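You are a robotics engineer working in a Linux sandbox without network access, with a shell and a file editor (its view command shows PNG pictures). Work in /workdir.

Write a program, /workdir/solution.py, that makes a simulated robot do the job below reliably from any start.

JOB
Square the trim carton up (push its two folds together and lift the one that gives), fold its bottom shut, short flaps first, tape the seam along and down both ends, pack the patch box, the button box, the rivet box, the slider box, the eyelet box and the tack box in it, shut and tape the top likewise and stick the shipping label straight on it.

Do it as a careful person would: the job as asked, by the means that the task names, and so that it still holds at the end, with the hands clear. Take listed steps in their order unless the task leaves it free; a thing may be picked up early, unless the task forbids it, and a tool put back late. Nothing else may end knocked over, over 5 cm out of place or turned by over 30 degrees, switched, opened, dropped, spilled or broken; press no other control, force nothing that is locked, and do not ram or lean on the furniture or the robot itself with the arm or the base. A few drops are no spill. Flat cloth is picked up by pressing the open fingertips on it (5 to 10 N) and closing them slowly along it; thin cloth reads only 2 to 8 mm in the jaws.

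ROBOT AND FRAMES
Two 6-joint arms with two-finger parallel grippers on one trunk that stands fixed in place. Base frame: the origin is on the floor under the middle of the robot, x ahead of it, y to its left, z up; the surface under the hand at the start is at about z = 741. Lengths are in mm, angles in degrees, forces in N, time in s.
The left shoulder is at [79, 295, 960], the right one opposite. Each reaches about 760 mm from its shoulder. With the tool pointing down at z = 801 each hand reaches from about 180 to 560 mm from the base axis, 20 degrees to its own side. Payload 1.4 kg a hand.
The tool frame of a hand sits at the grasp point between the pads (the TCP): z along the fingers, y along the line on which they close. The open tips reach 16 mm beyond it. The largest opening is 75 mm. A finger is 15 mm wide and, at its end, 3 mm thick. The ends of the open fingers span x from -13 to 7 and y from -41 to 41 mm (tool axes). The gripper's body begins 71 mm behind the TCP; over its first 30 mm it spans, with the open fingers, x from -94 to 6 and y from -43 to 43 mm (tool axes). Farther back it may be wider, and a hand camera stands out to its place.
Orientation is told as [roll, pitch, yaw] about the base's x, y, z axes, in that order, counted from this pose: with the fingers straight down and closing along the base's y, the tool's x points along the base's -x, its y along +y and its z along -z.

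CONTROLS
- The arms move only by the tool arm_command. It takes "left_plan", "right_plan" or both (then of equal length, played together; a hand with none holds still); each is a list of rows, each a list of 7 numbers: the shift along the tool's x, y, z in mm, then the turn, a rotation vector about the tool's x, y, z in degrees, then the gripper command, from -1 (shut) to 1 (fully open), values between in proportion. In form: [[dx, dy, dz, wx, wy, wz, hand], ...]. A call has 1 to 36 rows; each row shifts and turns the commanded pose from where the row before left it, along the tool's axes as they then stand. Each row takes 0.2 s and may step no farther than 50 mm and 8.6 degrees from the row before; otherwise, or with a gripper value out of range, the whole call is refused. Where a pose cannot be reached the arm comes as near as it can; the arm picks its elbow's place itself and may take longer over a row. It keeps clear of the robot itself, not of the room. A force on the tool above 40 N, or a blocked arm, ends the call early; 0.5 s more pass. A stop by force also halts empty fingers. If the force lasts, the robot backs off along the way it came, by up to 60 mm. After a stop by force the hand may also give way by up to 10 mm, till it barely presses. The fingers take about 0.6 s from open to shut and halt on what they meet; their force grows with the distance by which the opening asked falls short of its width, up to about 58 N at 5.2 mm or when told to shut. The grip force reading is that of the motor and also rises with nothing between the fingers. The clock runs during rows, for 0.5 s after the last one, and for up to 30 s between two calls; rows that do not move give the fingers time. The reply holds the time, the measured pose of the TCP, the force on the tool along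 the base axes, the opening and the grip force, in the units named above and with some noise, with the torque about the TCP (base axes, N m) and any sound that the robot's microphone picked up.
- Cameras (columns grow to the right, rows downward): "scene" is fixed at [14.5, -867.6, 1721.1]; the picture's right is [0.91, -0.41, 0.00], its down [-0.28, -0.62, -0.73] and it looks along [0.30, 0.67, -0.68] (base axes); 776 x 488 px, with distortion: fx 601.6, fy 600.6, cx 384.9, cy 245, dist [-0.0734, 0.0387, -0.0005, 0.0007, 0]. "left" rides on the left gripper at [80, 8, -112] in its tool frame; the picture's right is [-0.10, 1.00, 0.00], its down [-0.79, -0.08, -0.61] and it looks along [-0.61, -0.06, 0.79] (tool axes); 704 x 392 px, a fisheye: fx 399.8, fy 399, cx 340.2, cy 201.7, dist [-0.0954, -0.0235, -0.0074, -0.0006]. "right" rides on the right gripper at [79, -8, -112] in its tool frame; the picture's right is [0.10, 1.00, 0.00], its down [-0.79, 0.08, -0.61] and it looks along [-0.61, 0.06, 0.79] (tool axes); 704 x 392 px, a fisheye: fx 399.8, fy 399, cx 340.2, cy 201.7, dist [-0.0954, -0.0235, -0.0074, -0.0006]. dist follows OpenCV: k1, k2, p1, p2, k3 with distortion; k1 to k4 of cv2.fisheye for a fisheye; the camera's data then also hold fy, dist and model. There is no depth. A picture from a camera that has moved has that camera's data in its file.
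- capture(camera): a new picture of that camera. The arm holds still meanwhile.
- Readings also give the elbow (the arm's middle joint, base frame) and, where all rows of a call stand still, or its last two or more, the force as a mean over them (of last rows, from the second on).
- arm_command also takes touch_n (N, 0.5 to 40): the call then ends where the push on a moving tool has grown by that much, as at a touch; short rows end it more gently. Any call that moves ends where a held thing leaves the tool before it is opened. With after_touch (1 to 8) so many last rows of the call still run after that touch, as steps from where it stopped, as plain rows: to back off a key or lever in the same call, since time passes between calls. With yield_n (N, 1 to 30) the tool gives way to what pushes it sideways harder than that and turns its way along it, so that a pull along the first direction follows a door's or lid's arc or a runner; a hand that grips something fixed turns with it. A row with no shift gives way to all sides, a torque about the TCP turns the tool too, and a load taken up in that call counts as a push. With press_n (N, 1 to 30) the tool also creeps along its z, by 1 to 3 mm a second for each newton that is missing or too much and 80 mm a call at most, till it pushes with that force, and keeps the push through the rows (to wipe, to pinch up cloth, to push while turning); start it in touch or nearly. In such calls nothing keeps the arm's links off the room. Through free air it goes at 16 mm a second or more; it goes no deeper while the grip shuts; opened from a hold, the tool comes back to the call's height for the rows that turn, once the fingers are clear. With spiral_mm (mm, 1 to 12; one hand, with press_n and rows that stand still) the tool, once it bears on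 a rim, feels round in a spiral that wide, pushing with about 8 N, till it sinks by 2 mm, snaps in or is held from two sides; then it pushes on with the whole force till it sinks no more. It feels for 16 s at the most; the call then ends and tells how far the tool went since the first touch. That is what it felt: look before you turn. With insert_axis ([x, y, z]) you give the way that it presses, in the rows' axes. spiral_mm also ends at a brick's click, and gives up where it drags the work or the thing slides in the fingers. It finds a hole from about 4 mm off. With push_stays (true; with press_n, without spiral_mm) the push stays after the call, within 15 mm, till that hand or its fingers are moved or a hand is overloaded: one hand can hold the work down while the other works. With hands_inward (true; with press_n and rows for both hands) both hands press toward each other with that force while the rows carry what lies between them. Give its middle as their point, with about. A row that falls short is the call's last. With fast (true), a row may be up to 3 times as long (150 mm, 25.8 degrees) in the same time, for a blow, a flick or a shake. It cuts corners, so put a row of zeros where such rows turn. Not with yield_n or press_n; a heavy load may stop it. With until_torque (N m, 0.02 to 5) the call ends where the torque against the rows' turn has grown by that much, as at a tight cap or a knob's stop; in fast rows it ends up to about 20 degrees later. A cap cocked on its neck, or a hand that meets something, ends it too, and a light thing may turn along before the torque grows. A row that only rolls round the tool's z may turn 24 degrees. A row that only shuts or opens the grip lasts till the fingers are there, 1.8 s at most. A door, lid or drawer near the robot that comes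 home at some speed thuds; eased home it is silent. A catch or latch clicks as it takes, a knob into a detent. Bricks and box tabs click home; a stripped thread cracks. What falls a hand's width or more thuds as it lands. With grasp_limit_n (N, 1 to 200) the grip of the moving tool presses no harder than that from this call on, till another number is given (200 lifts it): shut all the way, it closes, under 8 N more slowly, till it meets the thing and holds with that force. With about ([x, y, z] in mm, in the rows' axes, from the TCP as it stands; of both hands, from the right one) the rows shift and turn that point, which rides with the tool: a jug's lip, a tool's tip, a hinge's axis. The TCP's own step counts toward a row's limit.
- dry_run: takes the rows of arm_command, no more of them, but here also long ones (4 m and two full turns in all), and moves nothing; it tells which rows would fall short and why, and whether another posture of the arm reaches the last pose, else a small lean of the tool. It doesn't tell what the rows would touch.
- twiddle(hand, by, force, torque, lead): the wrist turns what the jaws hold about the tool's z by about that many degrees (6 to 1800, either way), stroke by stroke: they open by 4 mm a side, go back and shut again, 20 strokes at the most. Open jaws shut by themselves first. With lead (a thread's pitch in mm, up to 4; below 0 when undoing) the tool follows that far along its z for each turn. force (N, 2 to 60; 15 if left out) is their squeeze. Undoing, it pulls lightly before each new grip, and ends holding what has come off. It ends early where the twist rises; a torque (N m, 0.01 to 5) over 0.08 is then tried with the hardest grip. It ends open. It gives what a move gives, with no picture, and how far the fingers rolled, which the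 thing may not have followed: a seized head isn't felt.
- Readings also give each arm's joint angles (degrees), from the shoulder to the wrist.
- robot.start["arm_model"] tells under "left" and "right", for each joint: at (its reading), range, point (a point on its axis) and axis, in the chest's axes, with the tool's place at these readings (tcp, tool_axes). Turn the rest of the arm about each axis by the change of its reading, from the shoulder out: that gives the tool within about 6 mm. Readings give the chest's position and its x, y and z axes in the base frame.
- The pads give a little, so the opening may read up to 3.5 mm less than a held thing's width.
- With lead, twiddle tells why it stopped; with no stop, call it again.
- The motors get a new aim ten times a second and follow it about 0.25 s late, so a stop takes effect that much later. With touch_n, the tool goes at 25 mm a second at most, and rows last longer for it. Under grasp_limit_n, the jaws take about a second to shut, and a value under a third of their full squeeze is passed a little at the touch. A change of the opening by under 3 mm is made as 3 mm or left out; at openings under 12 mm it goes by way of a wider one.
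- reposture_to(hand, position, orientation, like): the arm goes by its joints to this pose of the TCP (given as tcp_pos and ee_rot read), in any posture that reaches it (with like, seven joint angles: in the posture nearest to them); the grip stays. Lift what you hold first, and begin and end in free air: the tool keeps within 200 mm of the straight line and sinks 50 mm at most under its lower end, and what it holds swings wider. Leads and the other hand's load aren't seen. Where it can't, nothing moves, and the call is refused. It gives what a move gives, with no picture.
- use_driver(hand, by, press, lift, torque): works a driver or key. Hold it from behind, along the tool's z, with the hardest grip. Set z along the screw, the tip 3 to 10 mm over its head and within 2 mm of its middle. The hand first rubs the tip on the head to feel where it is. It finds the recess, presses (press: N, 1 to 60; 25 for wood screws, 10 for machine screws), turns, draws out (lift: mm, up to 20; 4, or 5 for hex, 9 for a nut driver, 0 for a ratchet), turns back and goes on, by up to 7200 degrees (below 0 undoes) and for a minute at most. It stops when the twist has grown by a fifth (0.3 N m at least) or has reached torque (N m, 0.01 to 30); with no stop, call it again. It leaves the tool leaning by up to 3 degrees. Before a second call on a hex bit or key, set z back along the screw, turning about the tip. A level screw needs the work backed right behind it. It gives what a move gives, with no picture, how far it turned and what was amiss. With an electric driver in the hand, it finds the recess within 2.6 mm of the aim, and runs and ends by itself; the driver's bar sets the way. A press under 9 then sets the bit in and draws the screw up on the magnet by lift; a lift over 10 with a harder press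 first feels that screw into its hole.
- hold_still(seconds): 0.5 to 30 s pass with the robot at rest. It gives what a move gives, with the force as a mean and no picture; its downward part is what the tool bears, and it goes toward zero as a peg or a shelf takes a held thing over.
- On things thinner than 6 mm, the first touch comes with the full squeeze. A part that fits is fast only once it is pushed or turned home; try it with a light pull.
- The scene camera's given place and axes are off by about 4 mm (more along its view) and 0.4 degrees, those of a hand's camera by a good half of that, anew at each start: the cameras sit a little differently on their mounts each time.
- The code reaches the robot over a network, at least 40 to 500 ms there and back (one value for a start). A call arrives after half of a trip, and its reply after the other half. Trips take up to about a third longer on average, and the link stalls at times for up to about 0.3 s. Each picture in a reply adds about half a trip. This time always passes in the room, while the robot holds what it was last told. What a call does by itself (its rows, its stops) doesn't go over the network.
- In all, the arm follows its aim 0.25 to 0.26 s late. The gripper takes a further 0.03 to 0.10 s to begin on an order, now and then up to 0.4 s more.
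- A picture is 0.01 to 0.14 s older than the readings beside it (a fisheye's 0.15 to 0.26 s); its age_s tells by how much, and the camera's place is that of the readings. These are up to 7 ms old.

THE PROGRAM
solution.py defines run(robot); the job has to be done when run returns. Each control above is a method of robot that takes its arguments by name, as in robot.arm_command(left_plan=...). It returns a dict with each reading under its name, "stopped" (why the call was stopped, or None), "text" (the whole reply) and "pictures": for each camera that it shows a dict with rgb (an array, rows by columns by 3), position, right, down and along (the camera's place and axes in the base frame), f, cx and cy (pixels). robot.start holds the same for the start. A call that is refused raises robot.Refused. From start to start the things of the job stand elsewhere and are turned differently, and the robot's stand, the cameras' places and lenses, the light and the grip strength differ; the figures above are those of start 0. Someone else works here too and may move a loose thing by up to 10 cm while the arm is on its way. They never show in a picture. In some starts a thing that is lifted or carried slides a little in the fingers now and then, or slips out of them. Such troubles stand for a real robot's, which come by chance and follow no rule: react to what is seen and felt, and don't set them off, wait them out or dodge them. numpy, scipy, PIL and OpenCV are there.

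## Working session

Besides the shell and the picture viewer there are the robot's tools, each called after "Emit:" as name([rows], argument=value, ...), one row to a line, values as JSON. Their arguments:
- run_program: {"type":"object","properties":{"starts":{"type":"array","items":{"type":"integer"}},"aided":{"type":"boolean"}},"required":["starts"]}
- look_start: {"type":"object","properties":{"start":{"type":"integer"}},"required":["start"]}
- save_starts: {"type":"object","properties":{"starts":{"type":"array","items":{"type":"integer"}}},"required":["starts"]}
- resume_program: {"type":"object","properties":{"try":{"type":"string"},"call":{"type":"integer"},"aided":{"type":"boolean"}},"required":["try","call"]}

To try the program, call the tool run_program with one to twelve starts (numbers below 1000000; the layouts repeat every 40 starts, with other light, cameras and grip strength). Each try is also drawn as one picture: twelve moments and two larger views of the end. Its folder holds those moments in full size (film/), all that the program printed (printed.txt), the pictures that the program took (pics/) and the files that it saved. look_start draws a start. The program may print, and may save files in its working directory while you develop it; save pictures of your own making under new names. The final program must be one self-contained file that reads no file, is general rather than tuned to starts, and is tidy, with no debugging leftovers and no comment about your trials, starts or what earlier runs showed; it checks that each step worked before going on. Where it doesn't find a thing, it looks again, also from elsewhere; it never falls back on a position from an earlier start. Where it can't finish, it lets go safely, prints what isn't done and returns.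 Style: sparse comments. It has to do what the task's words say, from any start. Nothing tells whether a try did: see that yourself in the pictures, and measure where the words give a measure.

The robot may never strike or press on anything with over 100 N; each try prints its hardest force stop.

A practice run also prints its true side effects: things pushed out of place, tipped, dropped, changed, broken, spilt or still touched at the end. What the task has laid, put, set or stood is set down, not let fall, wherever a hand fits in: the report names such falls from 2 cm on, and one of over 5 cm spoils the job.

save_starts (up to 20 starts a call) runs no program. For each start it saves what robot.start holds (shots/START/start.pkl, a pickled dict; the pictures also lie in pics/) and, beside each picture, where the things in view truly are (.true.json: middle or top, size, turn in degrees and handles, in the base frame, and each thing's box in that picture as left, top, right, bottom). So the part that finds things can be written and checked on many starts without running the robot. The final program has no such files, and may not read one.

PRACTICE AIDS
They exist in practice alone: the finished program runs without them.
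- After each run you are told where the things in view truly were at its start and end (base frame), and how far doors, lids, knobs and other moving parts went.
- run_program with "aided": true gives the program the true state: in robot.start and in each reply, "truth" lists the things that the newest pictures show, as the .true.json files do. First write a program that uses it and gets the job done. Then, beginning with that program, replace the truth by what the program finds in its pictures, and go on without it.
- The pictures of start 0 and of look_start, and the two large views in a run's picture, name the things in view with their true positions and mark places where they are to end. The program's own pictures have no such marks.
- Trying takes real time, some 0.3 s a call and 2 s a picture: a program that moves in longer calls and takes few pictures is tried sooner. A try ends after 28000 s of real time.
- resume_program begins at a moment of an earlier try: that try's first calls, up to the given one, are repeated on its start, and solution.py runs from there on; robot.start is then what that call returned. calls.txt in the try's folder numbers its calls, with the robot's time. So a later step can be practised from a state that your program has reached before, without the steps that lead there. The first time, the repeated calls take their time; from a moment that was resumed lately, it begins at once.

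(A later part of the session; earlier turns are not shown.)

```bash
cd /workdir && cat src/g_tape.py src/i_label.py src/z_run.py
```

```text
    # ------------------------------------------------------------ the tape gun

    def look_for_gun(self, views=()):
        self.gun = self.look_for(GUN, partial(find_gun, table=self.table), "right", views)
        self.arms.room["gun"] = gun_blocks(*self.gun)

    def see_gun(self, guess):
        view = self.arms.picture("right")
        gun = fit_gun(view, guess)
        note("gun", keep=("gun", [view], guess), found=gun)
        if gun is None:
            raise Failed("the tape gun is not where it was")
        self.gun, self.arms.room["gun"] = gun, gun_blocks(*gun)

    def gun_room(self, flip, *guns):
        with self.arms.supposing(opening(60), "gun", "table"):
            return min(self.arms.ease("right", approach(gun_grip(gun, flip), 90, 40)) for gun in guns)

    def take_gun(self, flip, height=40):
        arms, self.handled = self.arms, GUN
        note("gun room %.0f" % self.gun_room(flip, self.gun))
        if self.gun_room(flip, self.gun) < -8:
            raise Failed("the hand does not get at the tape gun")
        arms.travel(right=back(gun_grip(self.gun, flip), 90), grip=opening(60), still=2)
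        self.see_gun(self.gun)
        gun, pose = self.gun, gun_grip(self.gun, flip)
        arms.reach("right", back(pose, 35), 2, 20)
        self.see_gun(gun)
        if abs((self.gun[0] - gun[0]) @ gun[1][:, 1]) > 8 or norm(self.gun[0] - gun[0]) > 20:
            raise Failed("the tape gun has been moved")
        arms.room["gun"] = []
        arms.reach("right", pose, 2)
        if not 18 < arms.jaws("right", SHUT, grasp_limit_n=200) < 25:
            raise Failed("the tape gun is not in the fingers")
        self.gun, self.gun_home, self.gun_held, self.taken_at["right"] = gun, self.gun_home or gun, in_hand(pose, *gun), pose
        arms.holds["right"], arms.load["right"] = arms.width("right"), gun_spheres(self.gun_held)
        arms.weight["right"] = 4.4, self.gun_held[0] + self.gun_held[1] @ V(45, 15, 0)
        arms.go(right=[raised(pose, 12), raised(pose, 25), self.above(pose, height)], step=25)

    def above(self, pose, height):
        return self.arms.first_in_reach("right", *(raised(pose, by) for by in range(height, 39, -20)))

    def put_gun(self, gun, height=40):
        arms = self.arms
        pose = holding(self.gun_held, *gun)
        arms.travel(right=self.above(pose, height), speed=0.7)
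        arms.go(right=[raised(pose, by) for by in (40, 25, 12, 3)], step=25)
        arms.release("right")
        arms.go(right=pose, rows=4)
        arms.jaws("right", opening(60))
        arms.go(right=[back(pose, 90)] * 3)
        self.see_gun(gun)
        self.handled = None

    def regrip_spot(self):
        feeder, aside = self.arms.room["feeder"], self.taping_place()[0][1]
        spots = itertools.product(range(270, 411, 20), range(-680, -419, 20), range(15, 76, 10))
        for x, y, yaw in sorted(spots, key=lambda spot: abs(spot[0] - 330) + abs(spot[1] + 470 - aside) / 2 + abs(spot[2] - 45)):
            gun = V(x, y, GUN_HEIGHT) + rz(yaw) @ EX * 35, rz(yaw)
            blocks = gun_blocks(*gun)
            if (self.table.holds(footprint(blocks[1:]), -8) and footprint(blocks)[:, 1].max() < aside - 225
                    and apart(blocks, feeder) > 22 and min(self.gun_room(flip, gun) for flip in (1, -1)) > 8):
                return gun
        raise Failed("there is no room to regrip the tape gun")

    def move_gun(self, goal, within):
        for _ in range(3):
            if self.gun_home and norm(self.gun[0] - goal[0]) < within and self.gun[1][:, 0] @ goal[1][:, 0] > cos(10):
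                return
            self.take_gun(max((1, -1), key=lambda flip: min(self.gun_room(flip, self.gun, goal), 8)))
            self.put_gun(goal)
        raise Failed("the tape gun does not stay where it is put")

    def ready_gun(self):
        """Lays the gun down turned, so that it can be taken in the grip for taping."""
        self.move_gun(self.regrip_spot(), 20)

    def return_gun(self):
        self.move_gun(self.gun_home, 24)

    def hold_flaps(self, plan):
        arms = self.arms
        arms.travel(left=plan.astride(50, 72, 85), grip=opening(72))
        self.carton.flaps[[0, 2]] = 90
        arms.room["carton"] = []
        arms.go(left=[plan.astride(50, gap, up, 0, force) for up, gap, force in ((50, 72, 2), (35, 62, 12), (18, 52, 15), (0, 48, 17))], step=10)
        self.expect(self.carton)

    def run_tape(self, plan):
        """Up the far end, along the seam and down the near end, where tilting the gun back cuts the tape; tells whether it ran in one piece."""
        arms = self.arms
        arms.travel(right=plan.gun(-140, 35, -3), speed=0.7, still=2)
        note("over the seam", self, roller=plan.roller, cams=SIDES)
        arms.go(right=[plan.gun(-175, 25, -3), plan.gun(-175, -43, -3)], step=15)
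        plan.roll((-155, -49, -3), (-138, -49, -3, 2), (-136, -49, -3, 5), (-136, -39, -3, 5, 1), level=True)
        plan.cut = False
        plan.roll((-136, -28, -3, 5, 1), level=True)
        plan.roll((-136, -14, -2, 5, 1), (-136, -6, -1, 1.5, 1), (-135, 10, 1, 1, 0))
        for along, up in ((-122, 13), (-115, 17), (-108, 21), (-101, 25)):
            plan.roll((along, up, 3, 1, -2))
            if plan.place()[0] > 11 - LONG:
                break
        plan.roll((along + 12, 12, 4, 1, -7), (-80, 12, 6, 1, -8), (-48, 12, 7, 1, -10))
        arms.go(left=[plan.astride(60, 48, 12), plan.astride(50, 0, 20, 52), plan.beside(0, 12), plan.beside(16)], step=12)
        plan.roll((-10, 12, 9, 1, -8), (30, 12, 15, 1, -7), (65, 12, 24, 1, -7), (92, 12, 33, 1, -6))
        plan.top[2] += np.clip(plan.place()[2] - 8, 0, 12)
        plan.roll((108, 12, 40, 0, -5), (124, 10, 47, 0, -2))
        plan.roll((136, -4, 51), (136, -22, 52), (134, -22, 52, -2), (134, -24, 52, -5, -1), level=True)
        plan.roll((134, -35, 51, -6, -2))
        whole = not plan.cut
        plan.roll((134, -46, 47, -6, -2))
        plan.cut = False
        for lean in range(42, 17, -4):
            if plan.cut:
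                break
            plan.roll((134, -46, lean, -4, -1))
        plan.roll((134, -46, lean), (155, -46, lean), (170, -36, lean))
        arms.go(left=plan.beside(0, 60))
        arms.travel(left=ASIDE)
        arms.go(right=[plan.gun(*row) for row in ((170, 0, 25), (160, 70, 25), (160, 120, 15))], step=15)
        return whole

    def bare_share(self, s):
        """Looks how much tape is missing down the end wall on a hand's side."""
        arms, carton = self.arms, self.carton
        out = carton.seam * SIGN[s]
        at = carton.top() + out * LONG - EZ * 45
        for far, up, aside, spin in itertools.product((140, 100, 60), (115, 175), (0, 60, -60, 120), (0, 40, -40, 80, -80, 120, -120)):
            q = arms.gaze(s, at + out * far + EZ * up + carton.across * aside, at, spin)
            if q is not None and arms.kin[s].margin(q) > 5 and arms.clearance({OTHER[s]: arms.aim(OTHER[s]), s: q}, [s]) > 25:
                arms.travel(still=2, **{s: q})
                view = arms.picture(s)
                note("end", keep=("end", [view], carton, SIGN[s]))
                arms.travel(**{s: WATCH[0]})
                note("bare %s" % bare_end(view, carton, out))
                return bare_end(view, carton, out)
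        return 0

    def tape(self):
        if not self.taped:
            if self.gun_room(-1, self.gun) < 4:
                self.ready_gun()
            if self.carton.flaps[[0, 2]].min() < 40:
                self.fold_long_flaps()
            self.settle(*self.taping_place(), *((13, 2.5) if self.strips else (22, 4)))
            rest = self.gun
            self.take_gun(-1, 160)
            plan, self.strips = Taping(self.arms, self.carton, self.gun_held), self.strips + 1
            self.hold_flaps(plan)
            self.taped = self.run_tape(plan) or self.strips > 2
            self.put_gun(rest, 160)
        is_shut = self.watch().flaps[[0, 2]].min() >= 80
        self.taped = self.taped and is_shut and all(self.bare_share(s) <= (self.strips > 2) / 2 for s in SIDES)
        if not self.taped:
            raise Failed("the tape does not hold along the seam and down both ends")
        self.carton.flaps[[0, 2]], self.loose = 90, ()

    # ------------------------------------------------------------ the label

    def take_label(self):
        """Peels the label off the feeder; returns how far the fingers are turned from its short side."""
        arms = self.arms

        def way(how):
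            return [label_grip(self.label, *how, off + (how[1] - 25) / 7, up) for off, up in ((45, 10), (25, 0), (0, 0), (6, 14), (30, 50))]

        arms.room["feeder"] = feeder_blocks(self.label)[:1]
        arms.jaws("right", opening(28))
        slants = itertools.product((0, 10, -10, 20, -20, 30, -30), (25, 32, 39, 46))
        how = arms.easiest("right", [(how, way(how)) for how in slants], 8)[1]
        if how is None:
            raise Failed("the label is out of reach")
        arms.travel(right=way(how)[0], still=2)
        view = arms.picture("right")
        label = fit_label(view, self.label, feeder=True)
        note("label %s" % (how,), keep=("label", [view], self.label), found=label)
        if label is None:
            arms.room["feeder"] = feeder_blocks(self.label)
            self.label = self.look_for("label", partial(find_label, table=self.table), "right")
            raise Failed("the label is not where it was")
        self.label = label
        arms.reach("right", way(how)[1], 3)
        arms.reach("right", way(how)[2], 2)
        for grip in (opening(16), opening(10), opening(4)):
            arms.jaws("right", grip)
        arms.jaws("right", SHUT, grasp_limit_n=200)
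        arms.go(right=way(how)[3:], step=6)
        return how[0]

    def label_spot(self):
        """Across a long flap, clear of its edge."""
        carton = self.carton
        return carton.top() + carton.across * 40, np.column_stack([-carton.seam, -carton.across, EZ])

    def fingertip(self, label, u, v, up, force=0):
        """The command that puts the shut left hand over a point of the label."""
        at = (label[0] + label[1] @ V(u, v, 0) - self.carton.top()) @ self.carton.R
        pose, tip = fingertips_astride(self.carton, at[0], 0, up, -at[1])
        return self.arms.bend("left", pose, -EZ * force, tip)

    def see_label(self):
        spot = self.label_spot()
        self.arms.travel(left=back(self.fingertip(spot, -9, 0, 0), 75), grip=SHUT, still=2)
        view = self.arms.picture("left")
        label = fit_label(view, spot)
        note("label", keep=("label", [view], spot), found=label)
        return label

    def lay_label(self):
        """The right hand lays the label on the carton, and slips out from under it while the left holds it down."""
        self.bring((420, 0), upright(-15))
        arms, spot = self.arms, self.label_spot()
        if self.label_tried and self.see_label():
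            return
        side, self.label_tried = self.take_label(), True
        arms.travel(right=label_grip(spot, side, 35, -6, 50))
        arms.reach("right", label_grip(spot, side, 35, -6, 28), 3)
        arms.go(right=[label_grip(spot, side, 35, -5, 14), arms.bend("right", label_grip(spot, side, 35, -2, 3), -EZ * 3, TIP)], step=4)
        finger = partial(self.fingertip, self.see_label() or spot, -9, 0)
        arms.reach("left", finger(14), 2)
        arms.go(left=[finger(0, 7)] * 3, step=4)
        arms.go(right=(*label_grip(spot, side, 35, -2, 6), opening(6)), rows=4)
        arms.go(right=[label_grip(spot, side, 35, off, up) for off, up in ((12, 7), (30, 10))], step=4)
        arms.go(right=label_grip(spot, side, 35, 60, 60), left=finger(14), step=12)
        arms.go(left=back(finger(0), 75))
        if not self.see_label():
            raise Failed("the label is not on the carton")

    def press_label(self):
        arms, label = self.arms, self.see_label()
        if label:
            finger = partial(self.fingertip, label)
            arms.reach("left", finger(-13, 0, 14), 2)
            for v in (0, 15, 30, -15, -30):
                arms.go(left=[finger(u, v, *how) for u in (-13, 0, 13) for how in ((12,), (0, 6), (0, 6), (12,))], step=9)
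            arms.go(left=back(finger(0, 0, 12), 60))
            label = self.see_label()
        self.watch()
        if not label or abs(label[1][:, 0] @ self.carton.across) > sin(10):
            raise Failed("the label does not lie straight on the carton")


def steps(job):
    def shut(end):
        return [("fold the short %s flaps" % end, job.fold_short_flaps), ("fold the long %s flaps" % end, job.fold_long_flaps),
                ("tape the %s" % end, job.tape)]

    return [("look the table over", job.survey), ("make room for the carton", job.make_room), ("square the carton up", job.square_up),
            ("stand it bottom up", job.stand_on_its_top), ("get the tape gun ready", job.ready_gun), *shut("bottom"),
            ("turn the carton over", job.turn_over), *(("pack the %s" % name, partial(job.pack, name)) for name in BOXES), *shut("top"),
            ("put the tape gun back", job.return_gun), ("lay the label on", job.lay_label), ("press the label down", job.press_label)]


def carry_out(job, step, tries=7):
    """Returns what went wrong last, if the step did not work in the end."""
    trouble = None
    for _ in range(tries):
        try:
            if trouble:
                job.recover()
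            step()
            return None
        except Exception as error:
            trouble = str(error)
            note("TROUBLE", error=error)
    return trouble


def run(robot):
    job = Job(robot)
    todo = steps(job)
    for k, (what, step) in enumerate(todo):
        trouble = carry_out(job, step)
        if trouble:
            with suppress(Failed, robot.Refused):
                job.let_go()
                job.arms.travel(left=WATCH[0], right=WATCH[0], grip=OPEN)
            print("Could not %s: %s." % (what, trouble))
            print("Not done: %s." % ", ".join(what for what, _ in todo[k:]))
            return
    print("The carton is packed, taped and labelled.")
```

```bash
cd /workdir && cat src/h_boxes.py
```

```text
    # ------------------------------------------------------------ the boxes

    def mind_boxes(self, but=None):
        self.arms.room["boxes"] = [box for name, box in self.boxes.items() if name != but]

    def look_for_box(self, name, views=()):
        """A box that left the fingers over the open carton and is nowhere on the table has fallen in."""
        room, is_open = self.arms.room, self.carton and self.carton.end[2] > 0.5
        others = room["leaflet"] + room["feeder"] + [(centre, R, half + 35) for centre, R, half in room["gun"]]
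        others += [self.carton.body(), *self.carton.panels()] if is_open else []

        def find(pictures):
            box = find_box(pictures, name, self.table, others, self.boxes.values(), tipped=not views)
            return box or self.lost_over_carton and len(pictures) > len(SEARCH)

        self.boxes.pop(name, None)
        self.mind_boxes()
        box = self.look_for(name, find, "left", views)
        note("%s found" % name, found=box)
        if isinstance(box, tuple):
            self.boxes[name] = box
        self.lost_over_carton = False
        self.mind_boxes()

    def see_box(self, s, name, guess, others=()):
        """Takes over where a box lies, from close by, and also some others if they show well."""
        view = self.arms.picture(s)
        box = fit_box(view, name, guess)
        note(name, keep=("box", [view], name, guess), found=box)
        if box is None:
            raise Failed("the %s is not where it was" % name)
        self.boxes[name] = on_table(box)
        for other in others:
            if showing([view], self.boxes[other][0], faces(box)):
                seen = fit_box(view, other, self.boxes[other], 0.45)
                if seen and (seen[2] == self.boxes[other][2]).all():
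                    self.boxes[other] = on_table(seen)
                note(other, found=self.boxes[other])
        return box

    def grasp(self, s, name, how):
        """Shuts a hand on a box; returns the box's pose in the hand."""
        arms, box, self.handled = self.arms, self.boxes[name], name
        self.mind_boxes()
        self.park(OTHER[s])
        arms.travel(grip=OPEN, still=2, **{s: back(box_grip(box, *how), 85)})
        for others, ahead in ((self.neighbours([name]), 30), ((), 0)):
            guess, box = box, self.see_box(s, name, box, others)
            self.mind_boxes(name)
            pose = box_grip(box, *how)
            with arms.supposing(OPEN, "table"):
                room = arms.ease(s, [pose, back(pose, 30)])
            if room < 0 or (box[2] != guess[2]).any() or norm((box[0] - guess[0])[:2]) > 10 + ahead / 2:
                self.handled = None
                raise Failed("the %s lies otherwise than planned for" % name)
            arms.reach(s, back(pose, ahead), 3 if ahead else 1, 15 + ahead / 6)
        arms.jaws(s, SHUT, grasp_limit_n=14)
        width = arms.jaws(s, SHUT)
        if not -5 < width - 2 * box[2][how[0]] < 3 + abs(how[3]) / 3:
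            raise Failed("the %s is not in the fingers" % name)
        centre, R = in_hand(arms.pose(s), box[0], box[1])
        arms.holds[s], self.taken_at[s] = width - abs(how[3]) / 3, pose
        note("grasped %s %s w %.1f" % (name, how, width))
        return centre * V(1, 0, 1), R

    def pick(self, s, name, how):
        arms, held, half = self.arms, self.grasp(s, name, how), self.boxes[name][2]
        arms.load[s] = np.array([[*held[0] + held[1] @ ((half - 14) * V(i, j, -1)), 16] for i in (1, -1) for j in (1, -1)])
        arms.go(step=20, **{s: arms.first_in_reach(s, raised(arms.cmd[s], 50), back(raised(arms.cmd[s], 30), 25), back(arms.cmd[s], 60))})
        return held

    def leave_box(self, s, name, goal):
        arms = self.arms
        arms.release(s)
        arms.jaws(s, OPEN)
        arms.go(**{s: [back(arms.cmd[s], 70)] * 3})
        self.see_box(s, name, goal)
        self.mind_boxes()
        self.handled = None

    def packing_grip(self, box):
        return self.arms.easiest("left", [(how, approach(box_grip(box, *how))) for how in ((1, 1, 0, 0, -10), (1, -1, 0, 0, -10))])

    def free_grips(self, box):
        """The hands and grips that have room around a box, the surest first."""
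        grips = [(axis, flip, lean, twist, end * np.sign(lean) * (box[2][1 - axis] - 12)) for end in (0, 1) for twist in (0, 15, -15, 30, -30)
                 for lean in (0, 15, 25, 35, 42, 50, -15, -28)[end:] for axis in (1, 0) for flip in (1, -1) if axis or not twist or box[2][0] < 30]
        grips.sort(key=lambda how: 2 * (how[0] == 0 and box[2][0] > 30) + (not 0 <= how[2] < 45))
        return ((s, how) for s in SIDES for how in grips if self.arms.ease(s, approach(box_grip(box, *how)), 5) > 6)

    def has_room(self, box):
        room = self.arms.room
        return self.table.holds(footprint([box])) and distance(footprint([box]), room["boxes"] + room["carton"] + room["leaflet"]) > 8

    def rolling_grip(self, box):
        """The room, and the best hand and grip, for rolling a box that has tipped over back onto a broad side."""
        options = [(-99, None)]
        for s, flip, lean in itertools.product(SIDES, (1, -1), (40, 50, 30)):
            way, goal = box_roll(box, flip, lean)
            if self.has_room(goal):
                options.append((self.arms.ease(s, [back(way[0], 85), *way, back(way[-1], 70)], 0), (s, flip, lean)))
        return max(options, key=lambda option: option[0])

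    def next_grip(self, box):
        return self.rolling_grip(box) if is_tipped(box) else self.packing_grip(box)

    def lay_flat(self, name, s, flip, lean):
        self.grasp(s, name, (0, flip, lean, 0))
        way, goal = box_roll(self.boxes[name], flip, lean)
        self.arms.go(step=10, **{s: way[1:]})
        self.leave_box(s, name, goal)

    def plan_nudge(self, box):
        """The hand, way, slant and length of a push that brings a box toward where it can be gripped; or None."""
        arms, pushes = self.arms, []
        for way in (rz(angle) @ box[1][:, 0] for angle in range(0, 360, 90)):
            clear = itertools.takewhile(lambda far, way=way: self.has_room(shifted(box, way * far)), range(30, 211, 20))
            with arms.supposing(OPEN):
                pushes += itertools.islice(((far, way) for far in clear if any(self.free_grips(shifted(box, way * (far - 10))))), 1)
        slants = [slanted(lean, spin) for lean in (0, 20, -20, 35, -35, 48, -48, 60, -60) for spin in range(0, 360, 15)]
        for depth, (far, way), s in itertools.product((14, 6, 0), sorted(pushes, key=lambda push: push[0] - 15 * push[1][1]), SIDES):
            far = min(far, 60 if depth else 30)
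            options = ((R, box_nudge(box, way, R) + box_nudge(box, way, R, far + 9)) for R in slants if depth_behind(way, R) > depth)
            with arms.supposing(SHUT):
                room, R = arms.easiest(s, options, 12)
            if room > 6:
                note("nudge %s %s depth %.0f from %s by %s room %.0f" % (s, I(R[:, 2] * 100), depth_behind(way, R), box[0][:2], I(way * far), room))
                return s, way, R, far
        return None

    def nudge(self, name):
        """Pushes a box that no hand can grip; tells whether there is room for that."""
        arms, guess = self.arms, self.boxes[name]
        self.mind_boxes(name)
        plan = self.plan_nudge(guess)
        if not plan:
            return False
        (s, way, R, far), self.handled = plan, name
        self.mind_boxes()
        self.park(OTHER[s])
        arms.travel(grip=SHUT, still=4, **{s: box_nudge(guess, way, R)[2]})
        box = self.see_box(s, name, guess)
        if norm((box[0] - guess[0])[:2]) < 15 and (box[2] == guess[2]).all():
            start, end = box_nudge(box, way, R), box_nudge(box, way, R, far + 9)
            arms.reach(s, start[1], 2)
            arms.reach(s, start[0], 2, step=8)
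            if depth_behind(way, R) > 6:
                for part in np.linspace(0, far + 9, 4)[1:]:
                    arms.reach(s, box_nudge(box, way, R, part)[0], step=8)
            else:
                arms.go(step=6, **{s: [arms.bend(s, pose, way * pull - EZ * 3, TIP) for pose, pull in ((start[0], 0), (end[0], 1))]})
            arms.go(step=12, **{s: end[1:] + end[2:] * 2})
            self.see_box(s, name, shifted(box, way * far))
        self.mind_boxes()
        self.handled = None
        return True

    def intrusion(self, spot):
        """How far a spot lies inside the area that the work on the carton takes."""
        return max(0, np.interp(spot[0], (520, 660), (self.work_edge, 190)) - spot[1])

    def plan_shift(self, name):
        """The hand, grip and goal that move a box out of the work area and to where it can be packed, as far as may be; or None."""
        arms, box = self.arms, self.boxes[name]
        self.mind_boxes(name)
        others = np.array([b[0][:2] for b in arms.room["boxes"]] + [(0, 0)])
        grid = [V(x, y) for x in range(270, 641, 20) for y in range(100, 561, 20) if x > self.table.near + 45 and y < self.table.left - 28]

        def elbow_room(spot):
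            return np.linalg.norm(others - spot, axis=1).min()

        def merit(spot):
            far = norm(spot - V(60, 300))
            return min(elbow_room(spot), 100) - abs(far - 370) / 6 - max(far - 485, 0) - abs(spot[1] - 380) / 20

        def options(s, how, spot):
            goals = (box_at(box, spot, yaw) for yaw in range(0, 360, 15))
            goals = [goal for goal in goals if apart([goal], arms.room["boxes"]) > 12 and self.has_room(goal)]
            rooms = [arms.ease(s, approach(box_grip(goal, *how), 70), 7) for goal in goals]
            return [(min(room, self.next_grip(goal)[0]), (s, how, goal)) for room, goal in zip(rooms, goals) if room > 8]

        grid = sorted((p for p in grid if norm(p - box[0][:2]) > 30 and elbow_room(p) > 60), key=merit, reverse=True)
        grips = list(itertools.islice(self.free_grips(box), 5))
        if grips and grips[0][0] == "left":
            depths = [0, *range(20, int(self.intrusion(box[0])) - 29, 20)]
            tiers = [[p for p in grid if depth - 20 < self.intrusion(p) <= depth] for depth in depths]
        else:
            tiers = [[p for p in grid if norm(p - V(60, -300)) < 660]]
        for spots in tiers:
            plans = []
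            for (s, how), spot in itertools.product(grips, spots[:40]):
                plans += options(s, how, spot) if s == grips[0][0] else []
                if any(room > 8 for room, _ in plans):
                    break
            if plans:
                return best(plans)
        return None

    def shift_one(self, names):
        """Moves the first of these boxes that can be moved; tells whether there was one."""
        for name in names:
            with self.arms.supposing(OPEN):
                plan = self.plan_shift(name)
            if plan:
                s, how, goal = plan
                note("shift %s %s %s from %s to %s" % (name, s, how, self.boxes[name][0][:2], goal[0][:2]))
                pose = holding(self.pick(s, name, how), *goal[:2])
                self.arms.travel(**{s: raised(pose, 50)})
                self.arms.reach(s, raised(pose, -2), step=20)
                self.leave_box(s, name, goal)
                return True
        return False

    def neighbours(self, names):
        return [other for other, box in self.boxes.items() if other not in names
                and min(norm(box[0] - self.boxes[name][0]) for name in names) < 150]

    def free(self, names):
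        """Moves one of these boxes, or else one that is in their way; tells whether it could."""
        return self.shift_one(names) or any(map(self.nudge, names)) or self.shift_one(self.neighbours(names))

    def clear_work_area(self, move, depth):
        for _ in range(14):
            names = sorted((name for name, box in self.boxes.items() if self.intrusion(box[0]) > depth), key=lambda name: self.boxes[name][0][0])
            if not names or not move(names):
                break
        self.mind_boxes()

    def make_room(self):
        self.work_edge = max(300, self.squaring_place("boxes").centre[1] + 380)
        self.clear_work_area(self.shift_one, 5)
        self.centre_flat_carton()
        self.clear_work_area(self.free, 45)
        self.clear_work_area(self.shift_one, 5)

    def pack(self, name):
        self.settle((392, 35), -15, 16, 5)
        self.work_edge = 240
        for _ in range(8):
            if name not in self.boxes:
                return
            self.mind_boxes(name)
            with self.arms.supposing(OPEN):
                room, how = self.next_grip(self.boxes[name])
            if room < 6:
                if not self.free([name]):
                    break
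            elif is_tipped(self.boxes[name]):
                self.lay_flat(name, *how)
            else:
                self.put_in(name, self.pick("left", name, how))
        self.handled = name
        raise Failed("the %s cannot be reached" % name)

    def put_in(self, name, held):
        arms, carton = self.arms, self.carton
        side, height, roll = SLOTS[name]
        half, out = BOXES[name] / 2, np.sign(side)
        floor = V(*carton.centre[:2], TABLE + 4)

        def over_slot(up):
            tilt, R = turn(carton.seam, roll * out), carton.R
            R = R @ rz(180) if holding(held, floor, R)[1][:, 0] @ carton.seam < 0 else R
            return holding(held, floor + EZ * (height + up) + carton.across * side + tilt @ (carton.across * out * half[1] + EZ * half[2]), tilt @ R)

        way = [(floor + EZ * z - carton.seam * (10 + 100 * tip) + carton.across * 6,
                axes(-EZ - (carton.seam + carton.across * 0.6) * tip, carton.seam)) for z, tip in ((240, 0.25), (160, 0), (85 + height * 0.9, 0))]
        arms.travel(left=way[0])
        arms.go(left=way[1:], step=25)
        arms.reach("left", over_slot(40), 3, tolerance=2)
        arms.reach("left", over_slot(-1))
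        arms.release("left")
        arms.jaws("left", opening(2 * half[1] + 7))
        arms.reach("left", back(over_slot(0), 28))
        arms.go(left=way[:0:-1], step=25)
        view = arms.picture("left")
        note("packed", self, keep=("packed", [view], name, carton))
        arms.go(left=way[0])
        if not in_carton([view], name, carton):
            raise Failed("the %s is not in the carton" % name)
        del self.boxes[name]
        self.handled = None
        if not self.boxes:
            self.watch()
```

```bash
cd /workdir && for s in 100 102 109 88; do echo "--- $s"; grep -a "TROUBLE\| end\|bare\|heard\|== 7\|== 17" runs/101_start$s/log.txt 2>/dev/null | cut -c1-150 | head -40; done; ls runs | tail -3; cat lg.sh
```

```text
--- 100
  KEY #231 heard snap
  KEY #239 heard snap
#255 TROUBLE the tape does not hold along the seam and down both ends tape:1942
  KEY #308 heard snap
#326 end
#327 bare 0.0 sup 38,38,39,39
== 7 tape the bottom: call 327, t=700 (real 453)
#451 TROUBLE the slider box lies otherwise than planned for pack:2191>free:2165>shift_one:2152>pick:2012>grasp:2000
#612 TROUBLE a held thing slipped out of the fingers tape:1934>take_gun:1825>go:413>play:391
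  KEY #672 heard snap
#690 end
#691 bare 0.0 sup 41,41,40,40
#693 end sup 41,41,40,40
#694 bare 0.0 sup 37,38,36,38
== 17 tape the top: call 694, t=1411 (real 310)
--- 102
#315 TROUBLE the tape does not hold along the seam and down both ends tape:1942
  KEY #370 heard snap
#388 end
#389 bare 0.0 sup 36,36,37,37
== 7 tape the bottom: call 389, t=787 (real 458)
#473 TROUBLE an arm was stopped pack:2196>pick:2012>grasp:2001>reach:424>go:413>play:393
#750 TROUBLE the tape does not hold along the seam and down both ends tape:1942
  KEY #797 heard snap
#815 end
#816 bare 0.0 sup 39,39,39,37
#818 end sup 39,39,39,37
#819 bare 0.0 sup 0,34,33,31
== 17 tape the top: call 819, t=1603 (real 425)
--- 109
#86 TROUBLE a held thing slipped out of the fingers make_room:2176>clear_work_area:2170>shift_one:2152>pick:2014>go:413>play:391
#111 TROUBLE the eyelet box is not where it was make_room:2176>clear_work_area:2170>shift_one:2152>pick:2012>grasp:1993>see_box:1976
  KEY #328 heard snap
  KEY #338 heard snap
#354 TROUBLE the tape does not hold along the seam and down both ends tape:1942
  KEY #412 heard snap
#430 end
#431 bare 0.0 sup 34,35,34,34
== 7 tape the bottom: call 431, t=831 (real 450)
#601 TROUBLE a held thing slipped out of the fingers pack:2196>put_in:2213>travel:498>play:391
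  KEY #755 heard rip, snap, rip
  KEY #756 heard snap
#774 end
#775 bare 0.0 sup 37,39,36,36
#777 end
#778 bare 0.0 sup 0,0,34,34
== 17 tape the top: call 778, t=1440 (real 209)
#812 TROUBLE a pose is out of reach lay_label:2288>take_label:2255>reach:419
#845 TROUBLE the label is not on the carton lay_label:2300
--- 88
#295 TROUBLE the tape does not hold along the seam and down both ends tape:1942
  KEY #352 heard snap
#370 end
#371 bare 0.0 sup 37,37,36,35
== 7 tape the bottom: call 371, t=720 (real 429)
#505 TROUBLE a held thing slipped out of the fingers pack:2196>pick:2014>go:413>play:391
#651 TROUBLE a held thing slipped out of the fingers tape:1934>take_gun:1825>go:413>play:391
  KEY #713 heard snap
#731 end
#732 bare 0.0 sup 40,40,39,39
#734 end sup 40,40,39,39
#735 bare 0.0 sup 0,33,34,32
== 17 tape the top: call 735, t=1388 (real 289)
101_start92
101_start96
101_start99
#!/bin/bash
# lg.sh run start from-regex [to-regex]
sed -n "/$3/,/${4:-zzzz}/p" /workdir/runs/$1_start$2/log.txt | sed 's/ fl 0,0,0,0|0,0,0,0//' | cut -c1-${W:-150}
```

```bash
cd /workdir && sed -n '/^class Taping/,$p' src/e_grips.py; W=170 ./lg.sh 101 100 "== 6" "TROUBLE" | head -50
```

```text
class Taping:
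    """Commands for the gun's roller and the left fingertips, measured from the middle of the carton's top."""

    def __init__(self, arms, carton, held):
        self.arms, self.carton, self.held = arms, carton, held
        self.roller, self.top, self.trim, self.cut = held[0] + held[1] @ ROLLER, carton.top(), np.zeros(3), False

    def astride(self, along, gap, up=0, aside=0, force=0):
        pose, tip = fingertips_astride(self.carton, along, gap, up, aside)
        return self.arms.bend("left", pose, -EZ * force, tip)

    def beside(self, force, off=0):
        pose, tip = fingertip_on_flap(self.carton, 0, 90, 34, 35, 0, 30, off)
        return self.arms.bend("left", pose, -EZ * force, tip)

    def gun(self, along, up, lean, push=0, lift=0):
        seam = self.carton.seam
        ahead, roll_side = -EZ * cos(lean) - seam * sin(lean), EZ * sin(lean) - seam * cos(lean)
        G = np.column_stack([ahead, roll_side, np.cross(ahead, roll_side)])
        at = self.top + seam * along + EZ * up + self.trim
        return self.arms.bend("right", holding(self.held, at - G @ ROLLER, G), seam * push + EZ * lift, self.roller)

    def place(self):
        """How far the roller has got along the seam, across it and up."""
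        return (self.arms.point("right", self.roller) - self.top) @ self.carton.R

    def roll(self, *rows, level=False):
        """Leads the roller on, making up for its sideways drift, and with level also for its height."""
        for row in rows:
            with suppress(HeldBack):
                self.arms.go(right=self.gun(*row), step=8)
            self.cut |= "snap" in str(self.arms.last.get("heard"))
            _, across, up = self.place()
            self.trim -= 0.6 * (self.carton.across * across + EZ * (up - row[1]) * level)
            note("roll %s" % (row,), REC.job, roller=self.roller)
== 6 fold the long bottom flaps: call 199, t=411 (real 92)
#199 gun room 40
#201 gun 362,-492,769 45 e 1,-3,0 0.1 tilt 0 sup 43,100,21
#203 gun 364,-491,769 45 e 3,-3,0 0.1 tilt 0 sup 47,100,19
#210 over the seam at -140,2,36 F 0,0,-1 w 21.8 lean -3
#212 roll (-155, -49, -3) at -154,1,-54 F 0,1,1 w 21.8 lean -4
#213 roll (-138, -49, -3, 2) at -133,3,-51 F 2,0,0 w 21.8 lean -5
#214 roll (-136, -49, -3, 5) at -137,4,-52 F 5,0,0 w 21.8 lean -4
#215 roll (-136, -39, -3, 5, 1) at -137,2,-39 F 5,0,1 w 21.8 lean -4
#216 roll (-136, -28, -3, 5, 1) at -137,0,-23 F 5,-1,0 w 21.8 lean -4
#217 roll (-136, -14, -2, 5, 1) at -137,0,-17 F 5,0,1 w 21.8 lean -3
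#218 roll (-136, -6, -1, 1.5, 1) at -132,-5,-8 F 1,1,1 w 21.8 lean -3
#219 roll (-135, 10, 1, 1, 0) at -122,-4,6 F 0,2,1 w 21.8 lean -2
#220 roll (-122, 13, 3, 1, -2) at -102,6,7 F 0,0,-1 w 21.8 lean -1
#221 roll (-110, 12, 4, 1, -7) at -94,6,7 F 1,0,-7 w 21.8 lean 0
#222 roll (-80, 12, 6, 1, -8) at -68,0,7 F 1,0,-8 w 21.8 lean 3
#223 roll (-48, 12, 7, 1, -10) at -44,1,7 F 1,0,-10 w 21.8 lean 6
#225 roll (-10, 12, 9, 1, -8) at 0,6,1 F 1,0,-7 w 21.8 lean 7
#226 roll (30, 12, 15, 1, -7) at 36,3,2 F 1,0,-6 w 21.8 lean 13
#227 roll (65, 12, 24, 1, -7) at 72,-2,2 F 0,0,-6 w 21.8 lean 23
#228 roll (92, 12, 33, 1, -6) at 100,-3,3 F 0,-1,-5 w 21.8 lean 31
#229 roll (108, 12, 40, 0, -5) at 118,-4,0 F -1,0,-3 w 21.8 lean 38
#230 roll (124, 10, 47, 0, -2) at 130,-4,2 F 0,0,0 w 21.8 lean 45
  KEY #231 heard snap
#231 roll (136, -4, 51) at 137,-7,2 F 0,0,0 w 21.8 lean 50
#232 roll (136, -22, 52) at 137,-2,-19 F 0,0,0 w 21.8 lean 51
#233 roll (134, -22, 52, -2) at 129,5,-21 F -2,0,0 w 21.8 lean 53
#234 roll (134, -24, 52, -5, -1) at 133,6,-26 F -5,-2,-1 w 21.8 lean 53
#235 roll (134, -35, 51, -6, -2) at 121,12,-38 F -5,-2,-1 w 21.8 lean 54
#236 roll (134, -46, 47, -6, -2) at 122,3,-51 F -6,-1,-2 w 21.8 lean 51
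#237 roll (134, -46, 42, -4, -1) at 120,-1,-55 F -3,-1,-1 w 21.8 lean 46
#238 roll (134, -46, 38, -4, -1) at 121,-1,-55 F -3,0,-1 w 21.8 lean 41
  KEY #239 heard snap
#239 roll (134, -46, 34, -4, -1) at 123,-1,-54 F -3,-1,-2 w 21.8 lean 37
#240 roll (134, -46, 30) at 133,-10,-55 F 1,1,1 w 21.8 lean 31
#241 roll (155, -46, 30) at 152,-5,-51 F 1,1,1 w 21.8 lean 30
#242 roll (170, -36, 30) at 168,-4,-40 F 1,2,1 w 21.8 lean 30
#252 gun 360,-498,769 44 e 1,-4,0 -0.1 tilt 0 sup 41,99,22
#255 watch C 419,-64,878 yaw 57 up 0,0,100 sh 88 fl 90,103,90,105|0,0,0,0 e 1,-1,0 0.3 sh -0 fl 0,4,0,10 sup 25,0,76
#255 TROUBLE the tape does not hold along the seam and down both ends tape:1942
```

```bash
cd /workdir && W=170 ./lg.sh 101 102 "== 6" "TROUBLE" | tail -28;  W=170 ./lg.sh 101 102 "== 16" "TROUBLE" | tail -22; W=170 ./lg.sh 101 88 "== 6" "TROUBLE" | tail -22
```

```text
#277 roll (-110, 12, 4, 1, -7) at -98,2,10 F 1,0,-7 w 21.9 lean 1
#278 roll (-80, 12, 6, 1, -8) at -75,0,10 F 1,0,-8 w 21.9 lean 4
#279 roll (-48, 12, 7, 1, -10) at -49,1,11 F 1,0,-10 w 21.9 lean 6
#281 roll (-10, 12, 9, 1, -8) at -9,-3,11 F 1,0,-8 w 21.9 lean 8
#282 roll (30, 12, 15, 1, -7) at 31,-2,12 F 1,0,-7 w 21.9 lean 14
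#283 roll (65, 12, 24, 1, -7) at 70,2,11 F 0,-1,-8 w 21.9 lean 23
#284 roll (92, 12, 33, 1, -6) at 96,1,11 F 0,-1,-6 w 21.9 lean 32
#285 roll (108, 12, 40, 0, -5) at 106,4,10 F 0,0,-4 w 21.9 lean 40
#286 roll (124, 10, 47, 0, -2) at 130,-5,5 F 0,0,0 w 21.9 lean 45
#287 roll (136, -4, 51) at 139,-5,3 F 0,0,0 w 21.9 lean 50
#288 roll (136, -22, 52) at 138,-3,-17 F 0,0,0 w 21.9 lean 51
#289 roll (134, -22, 52, -2) at 136,0,-18 F -2,0,0 w 21.9 lean 51
#290 roll (134, -24, 52, -5, -1) at 138,2,-22 F -5,0,-1 w 21.9 lean 51
#291 roll (134, -35, 51, -6, -2) at 126,12,-35 F -5,0,-1 w 21.9 lean 53
#292 roll (134, -46, 47, -6, -2) at 127,5,-51 F -5,0,-1 w 21.9 lean 50
#293 roll (134, -46, 42, -4, -1) at 125,2,-54 F -3,0,0 w 21.9 lean 45
#294 roll (134, -46, 38, -4, -1) at 126,1,-54 F -3,0,-1 w 21.9 lean 41
#295 roll (134, -46, 34, -4, -1) at 128,-1,-54 F -3,0,0 w 21.9 lean 37
#296 roll (134, -46, 30, -4, -1) at 130,-3,-55 F -3,1,0 w 21.9 lean 32
#297 roll (134, -46, 26, -4, -1) at 134,-3,-53 F -3,0,-1 w 21.9 lean 28
#298 roll (134, -46, 22, -4, -1) at 136,-6,-49 F -3,0,-2 w 21.9 lean 23
#299 roll (134, -46, 18, -4, -1) at 137,-7,-45 F -3,0,-1 w 21.9 lean 19
#300 roll (134, -46, 18) at 137,-3,-45 F 0,1,0 w 21.9 lean 18
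#301 roll (155, -46, 18) at 155,0,-44 F 0,1,0 w 21.9 lean 18
#302 roll (170, -36, 18) at 169,1,-35 F 0,1,0 w 21.9 lean 18
#312 gun 370,-535,769 44 e 0,-2,0 0.3 tilt 0 sup 40,100,21
#315 watch C 426,-69,878 yaw 56 up 0,0,100 sh 90 fl 53,102,52,103|0,0,0,0 e -1,0,0 -0.2 sh 1 fl -1,5,-1,5 sup 27,-1,73
#315 TROUBLE the tape does not hold along the seam and down both ends tape:1942
#716 roll (92, 12, 33, 1, -6) at 97,0,9 F 0,-1,-5 w 21.9 lean 32
#717 roll (108, 12, 40, 0, -5) at 104,2,9 F 0,0,-2 w 21.9 lean 40
#718 roll (124, 10, 47, 0, -2) at 128,-6,5 F 0,1,1 w 21.9 lean 46
#719 roll (136, -4, 51) at 135,-8,4 F 1,1,1 w 21.9 lean 50
#720 roll (136, -22, 52) at 138,-7,-13 F 0,1,0 w 21.9 lean 51
#721 roll (134, -22, 52, -2) at 136,-2,-18 F -2,0,0 w 21.9 lean 51
#722 roll (134, -24, 52, -5, -1) at 139,2,-26 F -5,0,0 w 21.9 lean 51
#723 roll (134, -35, 51, -6, -2) at 141,6,-37 F -7,-2,-2 w 21.9 lean 51
#724 roll (134, -46, 47, -6, -2) at 141,4,-56 F -6,-1,-2 w 21.9 lean 48
#725 roll (134, -46, 42, -4, -1) at 139,0,-55 F -4,-1,0 w 21.9 lean 42
#726 roll (134, -46, 38, -4, -1) at 142,0,-53 F -5,-2,-2 w 21.9 lean 38
#727 roll (134, -46, 34, -4, -1) at 143,-1,-52 F -5,-2,-2 w 21.9 lean 34
#728 roll (134, -46, 30, -4, -1) at 144,-1,-51 F -5,-2,-2 w 21.9 lean 30
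#729 roll (134, -46, 26, -4, -1) at 146,-3,-50 F -5,-1,-2 w 21.9 lean 25
#730 roll (134, -46, 22, -4, -1) at 148,-5,-47 F -4,-1,-2 w 21.9 lean 21
#731 roll (134, -46, 18, -4, -1) at 150,-5,-43 F -4,-1,-2 w 21.9 lean 17
#732 roll (134, -46, 18) at 143,-6,-43 F 0,1,1 w 21.9 lean 17
#733 roll (155, -46, 18) at 156,-1,-42 F 0,1,1 w 21.9 lean 18
#734 roll (170, -36, 18) at 169,8,-39 F 0,2,2 w 21.9 lean 18
#744 gun 376,-537,769 42 e 0,-2,0 0.2 tilt 0 sup 42,100,21
#750 watch C 420,-61,794 yaw 51 up 0,0,100 sh 91 fl 69,95,52,96|90,102,90,103 e -2,1,1 0.3 sh 1 fl 15,1,-1,1 sup 7,-14,67 27,-2,153
#750 TROUBLE the tape does not hold along the seam and down both ends tape:1942
#266 roll (124, 10, 47, 0, -2) at 131,-3,7 F -1,0,0 w 21.8 lean 45
#267 roll (136, -4, 51) at 137,-6,6 F 0,1,0 w 21.8 lean 50
#268 roll (136, -22, 52) at 139,-3,-16 F 0,1,0 w 21.8 lean 51
#269 roll (134, -22, 52, -2) at 138,1,-21 F -2,0,1 w 21.8 lean 51
#270 roll (134, -24, 52, -5, -1) at 141,3,-23 F -5,0,0 w 21.8 lean 51
#271 roll (134, -35, 51, -6, -2) at 128,10,-32 F -5,-1,-1 w 21.8 lean 52
#272 roll (134, -46, 47, -6, -2) at 128,5,-47 F -5,-1,-1 w 21.8 lean 49
#273 roll (134, -46, 42, -4, -1) at 126,1,-48 F -3,0,0 w 21.8 lean 44
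#274 roll (134, -46, 38, -4, -1) at 127,2,-48 F -3,-1,-1 w 21.8 lean 40
#275 roll (134, -46, 34, -4, -1) at 129,0,-46 F -4,-1,-1 w 21.8 lean 36
#276 roll (134, -46, 30, -4, -1) at 130,-1,-47 F -4,-1,-1 w 21.8 lean 32
#277 roll (134, -46, 26, -4, -1) at 132,-2,-46 F -4,-1,-2 w 21.8 lean 28
#278 roll (134, -46, 22, -4, -1) at 134,-2,-44 F -4,-1,-2 w 21.8 lean 23
#279 roll (134, -46, 18, -4, -1) at 135,-5,-41 F -4,-1,-2 w 21.8 lean 19
#280 roll (134, -46, 18) at 136,-5,-41 F 0,0,0 w 21.8 lean 18
#281 roll (155, -46, 18) at 154,-2,-41 F 0,0,0 w 21.8 lean 18
  SHORT #282 right row 3 (row 3: the arm would meet the other arm; short by 4.0 mm and 0.0 degrees)
#282 roll (170, -36, 18) at 167,-4,-30 F 0,0,-4 w 21.8 lean 18
#292 gun 387,-586,769 33 e -5,2,0 -0.6 tilt 0 sup 34,100,19
#293 WARN drift right [-0.4 -2.3 -1.2 -2.5 -1.9  1.8]
#295 watch C 431,-70,878 yaw 56 up 0,0,100 sh 89 fl 53,103,53,103|0,0,0,0 e 0,1,0 0.0 sh 0 fl -1,7,0,5 sup 26,-1,71
#295 TROUBLE the tape does not hold along the seam and down both ends tape:1942
```

```bash
cd /workdir && W=170 ./lg.sh 101 102 "== 6" "== 7" | grep -a -A13 "over the seam";  W=170 ./lg.sh 101 102 "== 16" "== 17" | grep -a -A13 "over the seam"; W=170 ./lg.sh 101 88 "== 6" "== 7" | grep -a -A13 "over the seam"
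```

```text
#266 over the seam at -139,2,27 F 0,1,1 w 21.9 lean -4
#268 roll (-155, -49, -3) at -153,3,-54 F 0,0,0 w 21.9 lean -4
#269 roll (-138, -49, -3, 2) at -136,4,-50 F 2,0,0 w 21.9 lean -5
#270 roll (-136, -49, -3, 5) at -140,5,-50 F 5,-1,-1 w 21.9 lean -4
#271 roll (-136, -39, -3, 5, 1) at -139,3,-41 F 5,-1,1 w 21.9 lean -4
#272 roll (-136, -28, -3, 5, 1) at -139,-1,-22 F 5,-1,0 w 21.9 lean -4
#273 roll (-136, -14, -2, 5, 1) at -139,0,-19 F 5,0,1 w 21.9 lean -3
#274 roll (-136, -6, -1, 1.5, 1) at -134,-6,-9 F 1,1,1 w 21.9 lean -2
#275 roll (-135, 10, 1, 1, 0) at -127,-3,4 F 1,1,1 w 21.9 lean -1
#276 roll (-122, 13, 3, 1, -2) at -105,2,10 F 0,0,-2 w 21.9 lean 0
#277 roll (-110, 12, 4, 1, -7) at -98,2,10 F 1,0,-7 w 21.9 lean 1
#278 roll (-80, 12, 6, 1, -8) at -75,0,10 F 1,0,-8 w 21.9 lean 4
#279 roll (-48, 12, 7, 1, -10) at -49,1,11 F 1,0,-10 w 21.9 lean 6
#281 roll (-10, 12, 9, 1, -8) at -9,-3,11 F 1,0,-8 w 21.9 lean 8
--
#342 over the seam at -138,0,27 F 0,1,1 w 21.9 lean -4
#344 roll (-155, -49, -3) at -154,3,-55 F 0,0,1 w 21.9 lean -4
#345 roll (-138, -49, -3, 2) at -134,4,-51 F 2,0,0 w 21.9 lean -5
#346 roll (-136, -49, -3, 5) at -138,4,-51 F 5,0,0 w 21.9 lean -4
#347 roll (-136, -39, -3, 5, 1) at -137,1,-36 F 5,0,0 w 21.9 lean -4
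#348 roll (-136, -28, -3, 5, 1) at -137,0,-24 F 5,-1,0 w 21.9 lean -3
#349 roll (-136, -14, -2, 5, 1) at -137,-2,-16 F 5,0,1 w 21.9 lean -3
#350 roll (-136, -6, -1, 1.5, 1) at -132,-5,-10 F 1,1,2 w 21.9 lean -2
#351 roll (-135, 10, 1, 1, 0) at -120,-3,3 F 0,2,1 w 21.9 lean -2
#352 roll (-122, 13, 3, 1, -2) at -103,5,6 F 0,0,-1 w 21.9 lean -1
#353 roll (-110, 12, 4, 1, -7) at -96,3,6 F 1,0,-7 w 21.9 lean 1
#354 roll (-80, 12, 6, 1, -8) at -70,1,7 F 1,0,-8 w 21.9 lean 4
#355 roll (-48, 12, 7, 1, -10) at -44,0,7 F 1,0,-9 w 21.9 lean 6
#357 roll (-10, 12, 9, 1, -8) at -5,-2,8 F 1,0,-7 w 21.9 lean 8
#698 over the seam at -135,6,21 F 0,1,2 w 21.9 lean -5
#700 roll (-155, -49, -3) at -153,3,-58 F 0,1,1 w 21.9 lean -4
#701 roll (-138, -49, -3, 2) at -136,2,-51 F 2,1,1 w 21.9 lean -5
#702 roll (-136, -49, -3, 5) at -139,3,-49 F 5,0,0 w 21.9 lean -4
#703 roll (-136, -39, -3, 5, 1) at -139,2,-42 F 5,1,2 w 21.9 lean -4
#704 roll (-136, -28, -3, 5, 1) at -139,2,-29 F 5,0,2 w 21.9 lean -4
#705 roll (-136, -14, -2, 5, 1) at -139,0,-15 F 5,0,2 w 21.9 lean -3
#706 roll (-136, -6, -1, 1.5, 1) at -130,-7,-1 F 1,1,2 w 21.9 lean -2
#707 roll (-135, 10, 1, 1, 0) at -118,-2,11 F 0,1,1 w 21.9 lean -2
#708 roll (-122, 13, 3, 1, -2) at -98,7,9 F 0,1,-1 w 21.9 lean -2
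#709 roll (-110, 12, 4, 1, -7) at -90,5,8 F 1,0,-6 w 21.9 lean 0
#710 roll (-80, 12, 6, 1, -8) at -67,4,8 F 1,0,-7 w 21.9 lean 3
#711 roll (-48, 12, 7, 1, -10) at -41,2,9 F 1,0,-9 w 21.9 lean 5
#713 roll (-10, 12, 9, 1, -8) at -7,-2,9 F 1,1,-7 w 21.9 lean 8
--
#769 over the seam at -138,5,25 F 0,1,1 w 21.9 lean -4
#771 roll (-155, -49, -3) at -155,3,-58 F 0,1,1 w 21.9 lean -4
#772 roll (-138, -49, -3, 2) at -136,2,-51 F 2,0,1 w 21.9 lean -4
#773 roll (-136, -49, -3, 5) at -140,2,-50 F 5,0,0 w 21.9 lean -4
#774 roll (-136, -39, -3, 5, 1) at -139,1,-43 F 5,1,2 w 21.9 lean -4
#775 roll (-136, -28, -3, 5, 1) at -139,0,-31 F 5,1,3 w 21.9 lean -4
#776 roll (-136, -14, -2, 5, 1) at -139,-2,-12 F 5,1,2 w 21.9 lean -3
#777 roll (-136, -6, -1, 1.5, 1) at -125,-7,1 F 1,1,1 w 21.9 lean -3
#778 roll (-135, 10, 1, 1, 0) at -118,2,12 F 0,1,1 w 21.9 lean -3
#779 roll (-122, 13, 3, 1, -2) at -97,10,6 F 0,1,1 w 21.9 lean -2
#780 roll (-110, 12, 4, 1, -7) at -90,9,6 F 1,0,-6 w 21.9 lean -1
#781 roll (-80, 12, 6, 1, -8) at -67,4,7 F 1,0,-7 w 21.9 lean 3
#782 roll (-48, 12, 7, 1, -10) at -41,2,8 F 1,0,-9 w 21.9 lean 5
#784 roll (-10, 12, 9, 1, -8) at -5,-2,8 F 1,1,-6 w 21.9 lean 7
#244 over the seam at -140,3,27 F 0,1,1 w 21.8 lean -4
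#246 roll (-155, -49, -3) at -152,2,-54 F 0,0,0 w 21.8 lean -4
#247 roll (-138, -49, -3, 2) at -134,4,-52 F 2,0,0 w 21.8 lean -5
#248 roll (-136, -49, -3, 5) at -137,5,-51 F 5,-1,-1 w 21.8 lean -5
#249 roll (-136, -39, -3, 5, 1) at -136,2,-40 F 5,0,1 w 21.8 lean -5
#250 roll (-136, -28, -3, 5, 1) at -136,2,-22 F 5,-2,-1 w 21.8 lean -4
#251 roll (-136, -14, -2, 5, 1) at -136,0,-16 F 5,-1,0 w 21.8 lean -4
#252 roll (-136, -6, -1, 1.5, 1) at -131,-7,-8 F 1,1,1 w 21.8 lean -2
#253 roll (-135, 10, 1, 1, 0) at -128,-5,4 F 1,1,2 w 21.8 lean -1
#254 roll (-122, 13, 3, 1, -2) at -124,2,11 F 1,0,-2 w 21.8 lean 2
#255 roll (-115, 17, 3, 1, -2) at -124,1,11 F 1,0,-1 w 21.8 lean 3
#256 roll (-108, 21, 3, 1, -2) at -99,-1,15 F 1,1,-1 w 21.8 lean 1
#257 roll (-96, 12, 4, 1, -7) at -83,3,14 F 1,-1,-9 w 21.8 lean 1
#258 roll (-80, 12, 6, 1, -8) at -72,-1,15 F 1,-1,-9 w 21.8 lean 4
--
#322 over the seam at -142,3,26 F 0,1,1 w 21.8 lean -4
#324 roll (-155, -49, -3) at -152,1,-56 F 0,1,1 w 21.8 lean -4
#325 roll (-138, -49, -3, 2) at -133,6,-52 F 2,0,0 w 21.8 lean -5
#326 roll (-136, -49, -3, 5) at -137,6,-51 F 5,-1,0 w 21.8 lean -5
#327 roll (-136, -39, -3, 5, 1) at -136,1,-34 F 5,-1,0 w 21.8 lean -4
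#328 roll (-136, -28, -3, 5, 1) at -136,1,-23 F 5,-1,-1 w 21.8 lean -4
#329 roll (-136, -14, -2, 5, 1) at -136,0,-12 F 5,-2,-1 w 21.8 lean -3
#330 roll (-136, -6, -1, 1.5, 1) at -132,-6,-9 F 1,0,1 w 21.8 lean -3
#331 roll (-135, 10, 1, 1, 0) at -127,-5,2 F 1,2,1 w 21.8 lean -1
#332 roll (-122, 13, 3, 1, -2) at -123,2,7 F 1,0,-1 w 21.8 lean 2
#333 roll (-115, 17, 3, 1, -2) at -113,0,9 F 1,1,-1 w 21.8 lean 1
#334 roll (-108, 21, 3, 1, -2) at -97,2,10 F 1,1,0 w 21.8 lean -0
#335 roll (-96, 12, 4, 1, -7) at -82,3,10 F 1,-1,-8 w 21.8 lean 1
#336 roll (-80, 12, 6, 1, -8) at -69,0,10 F 1,0,-9 w 21.8 lean 4
```

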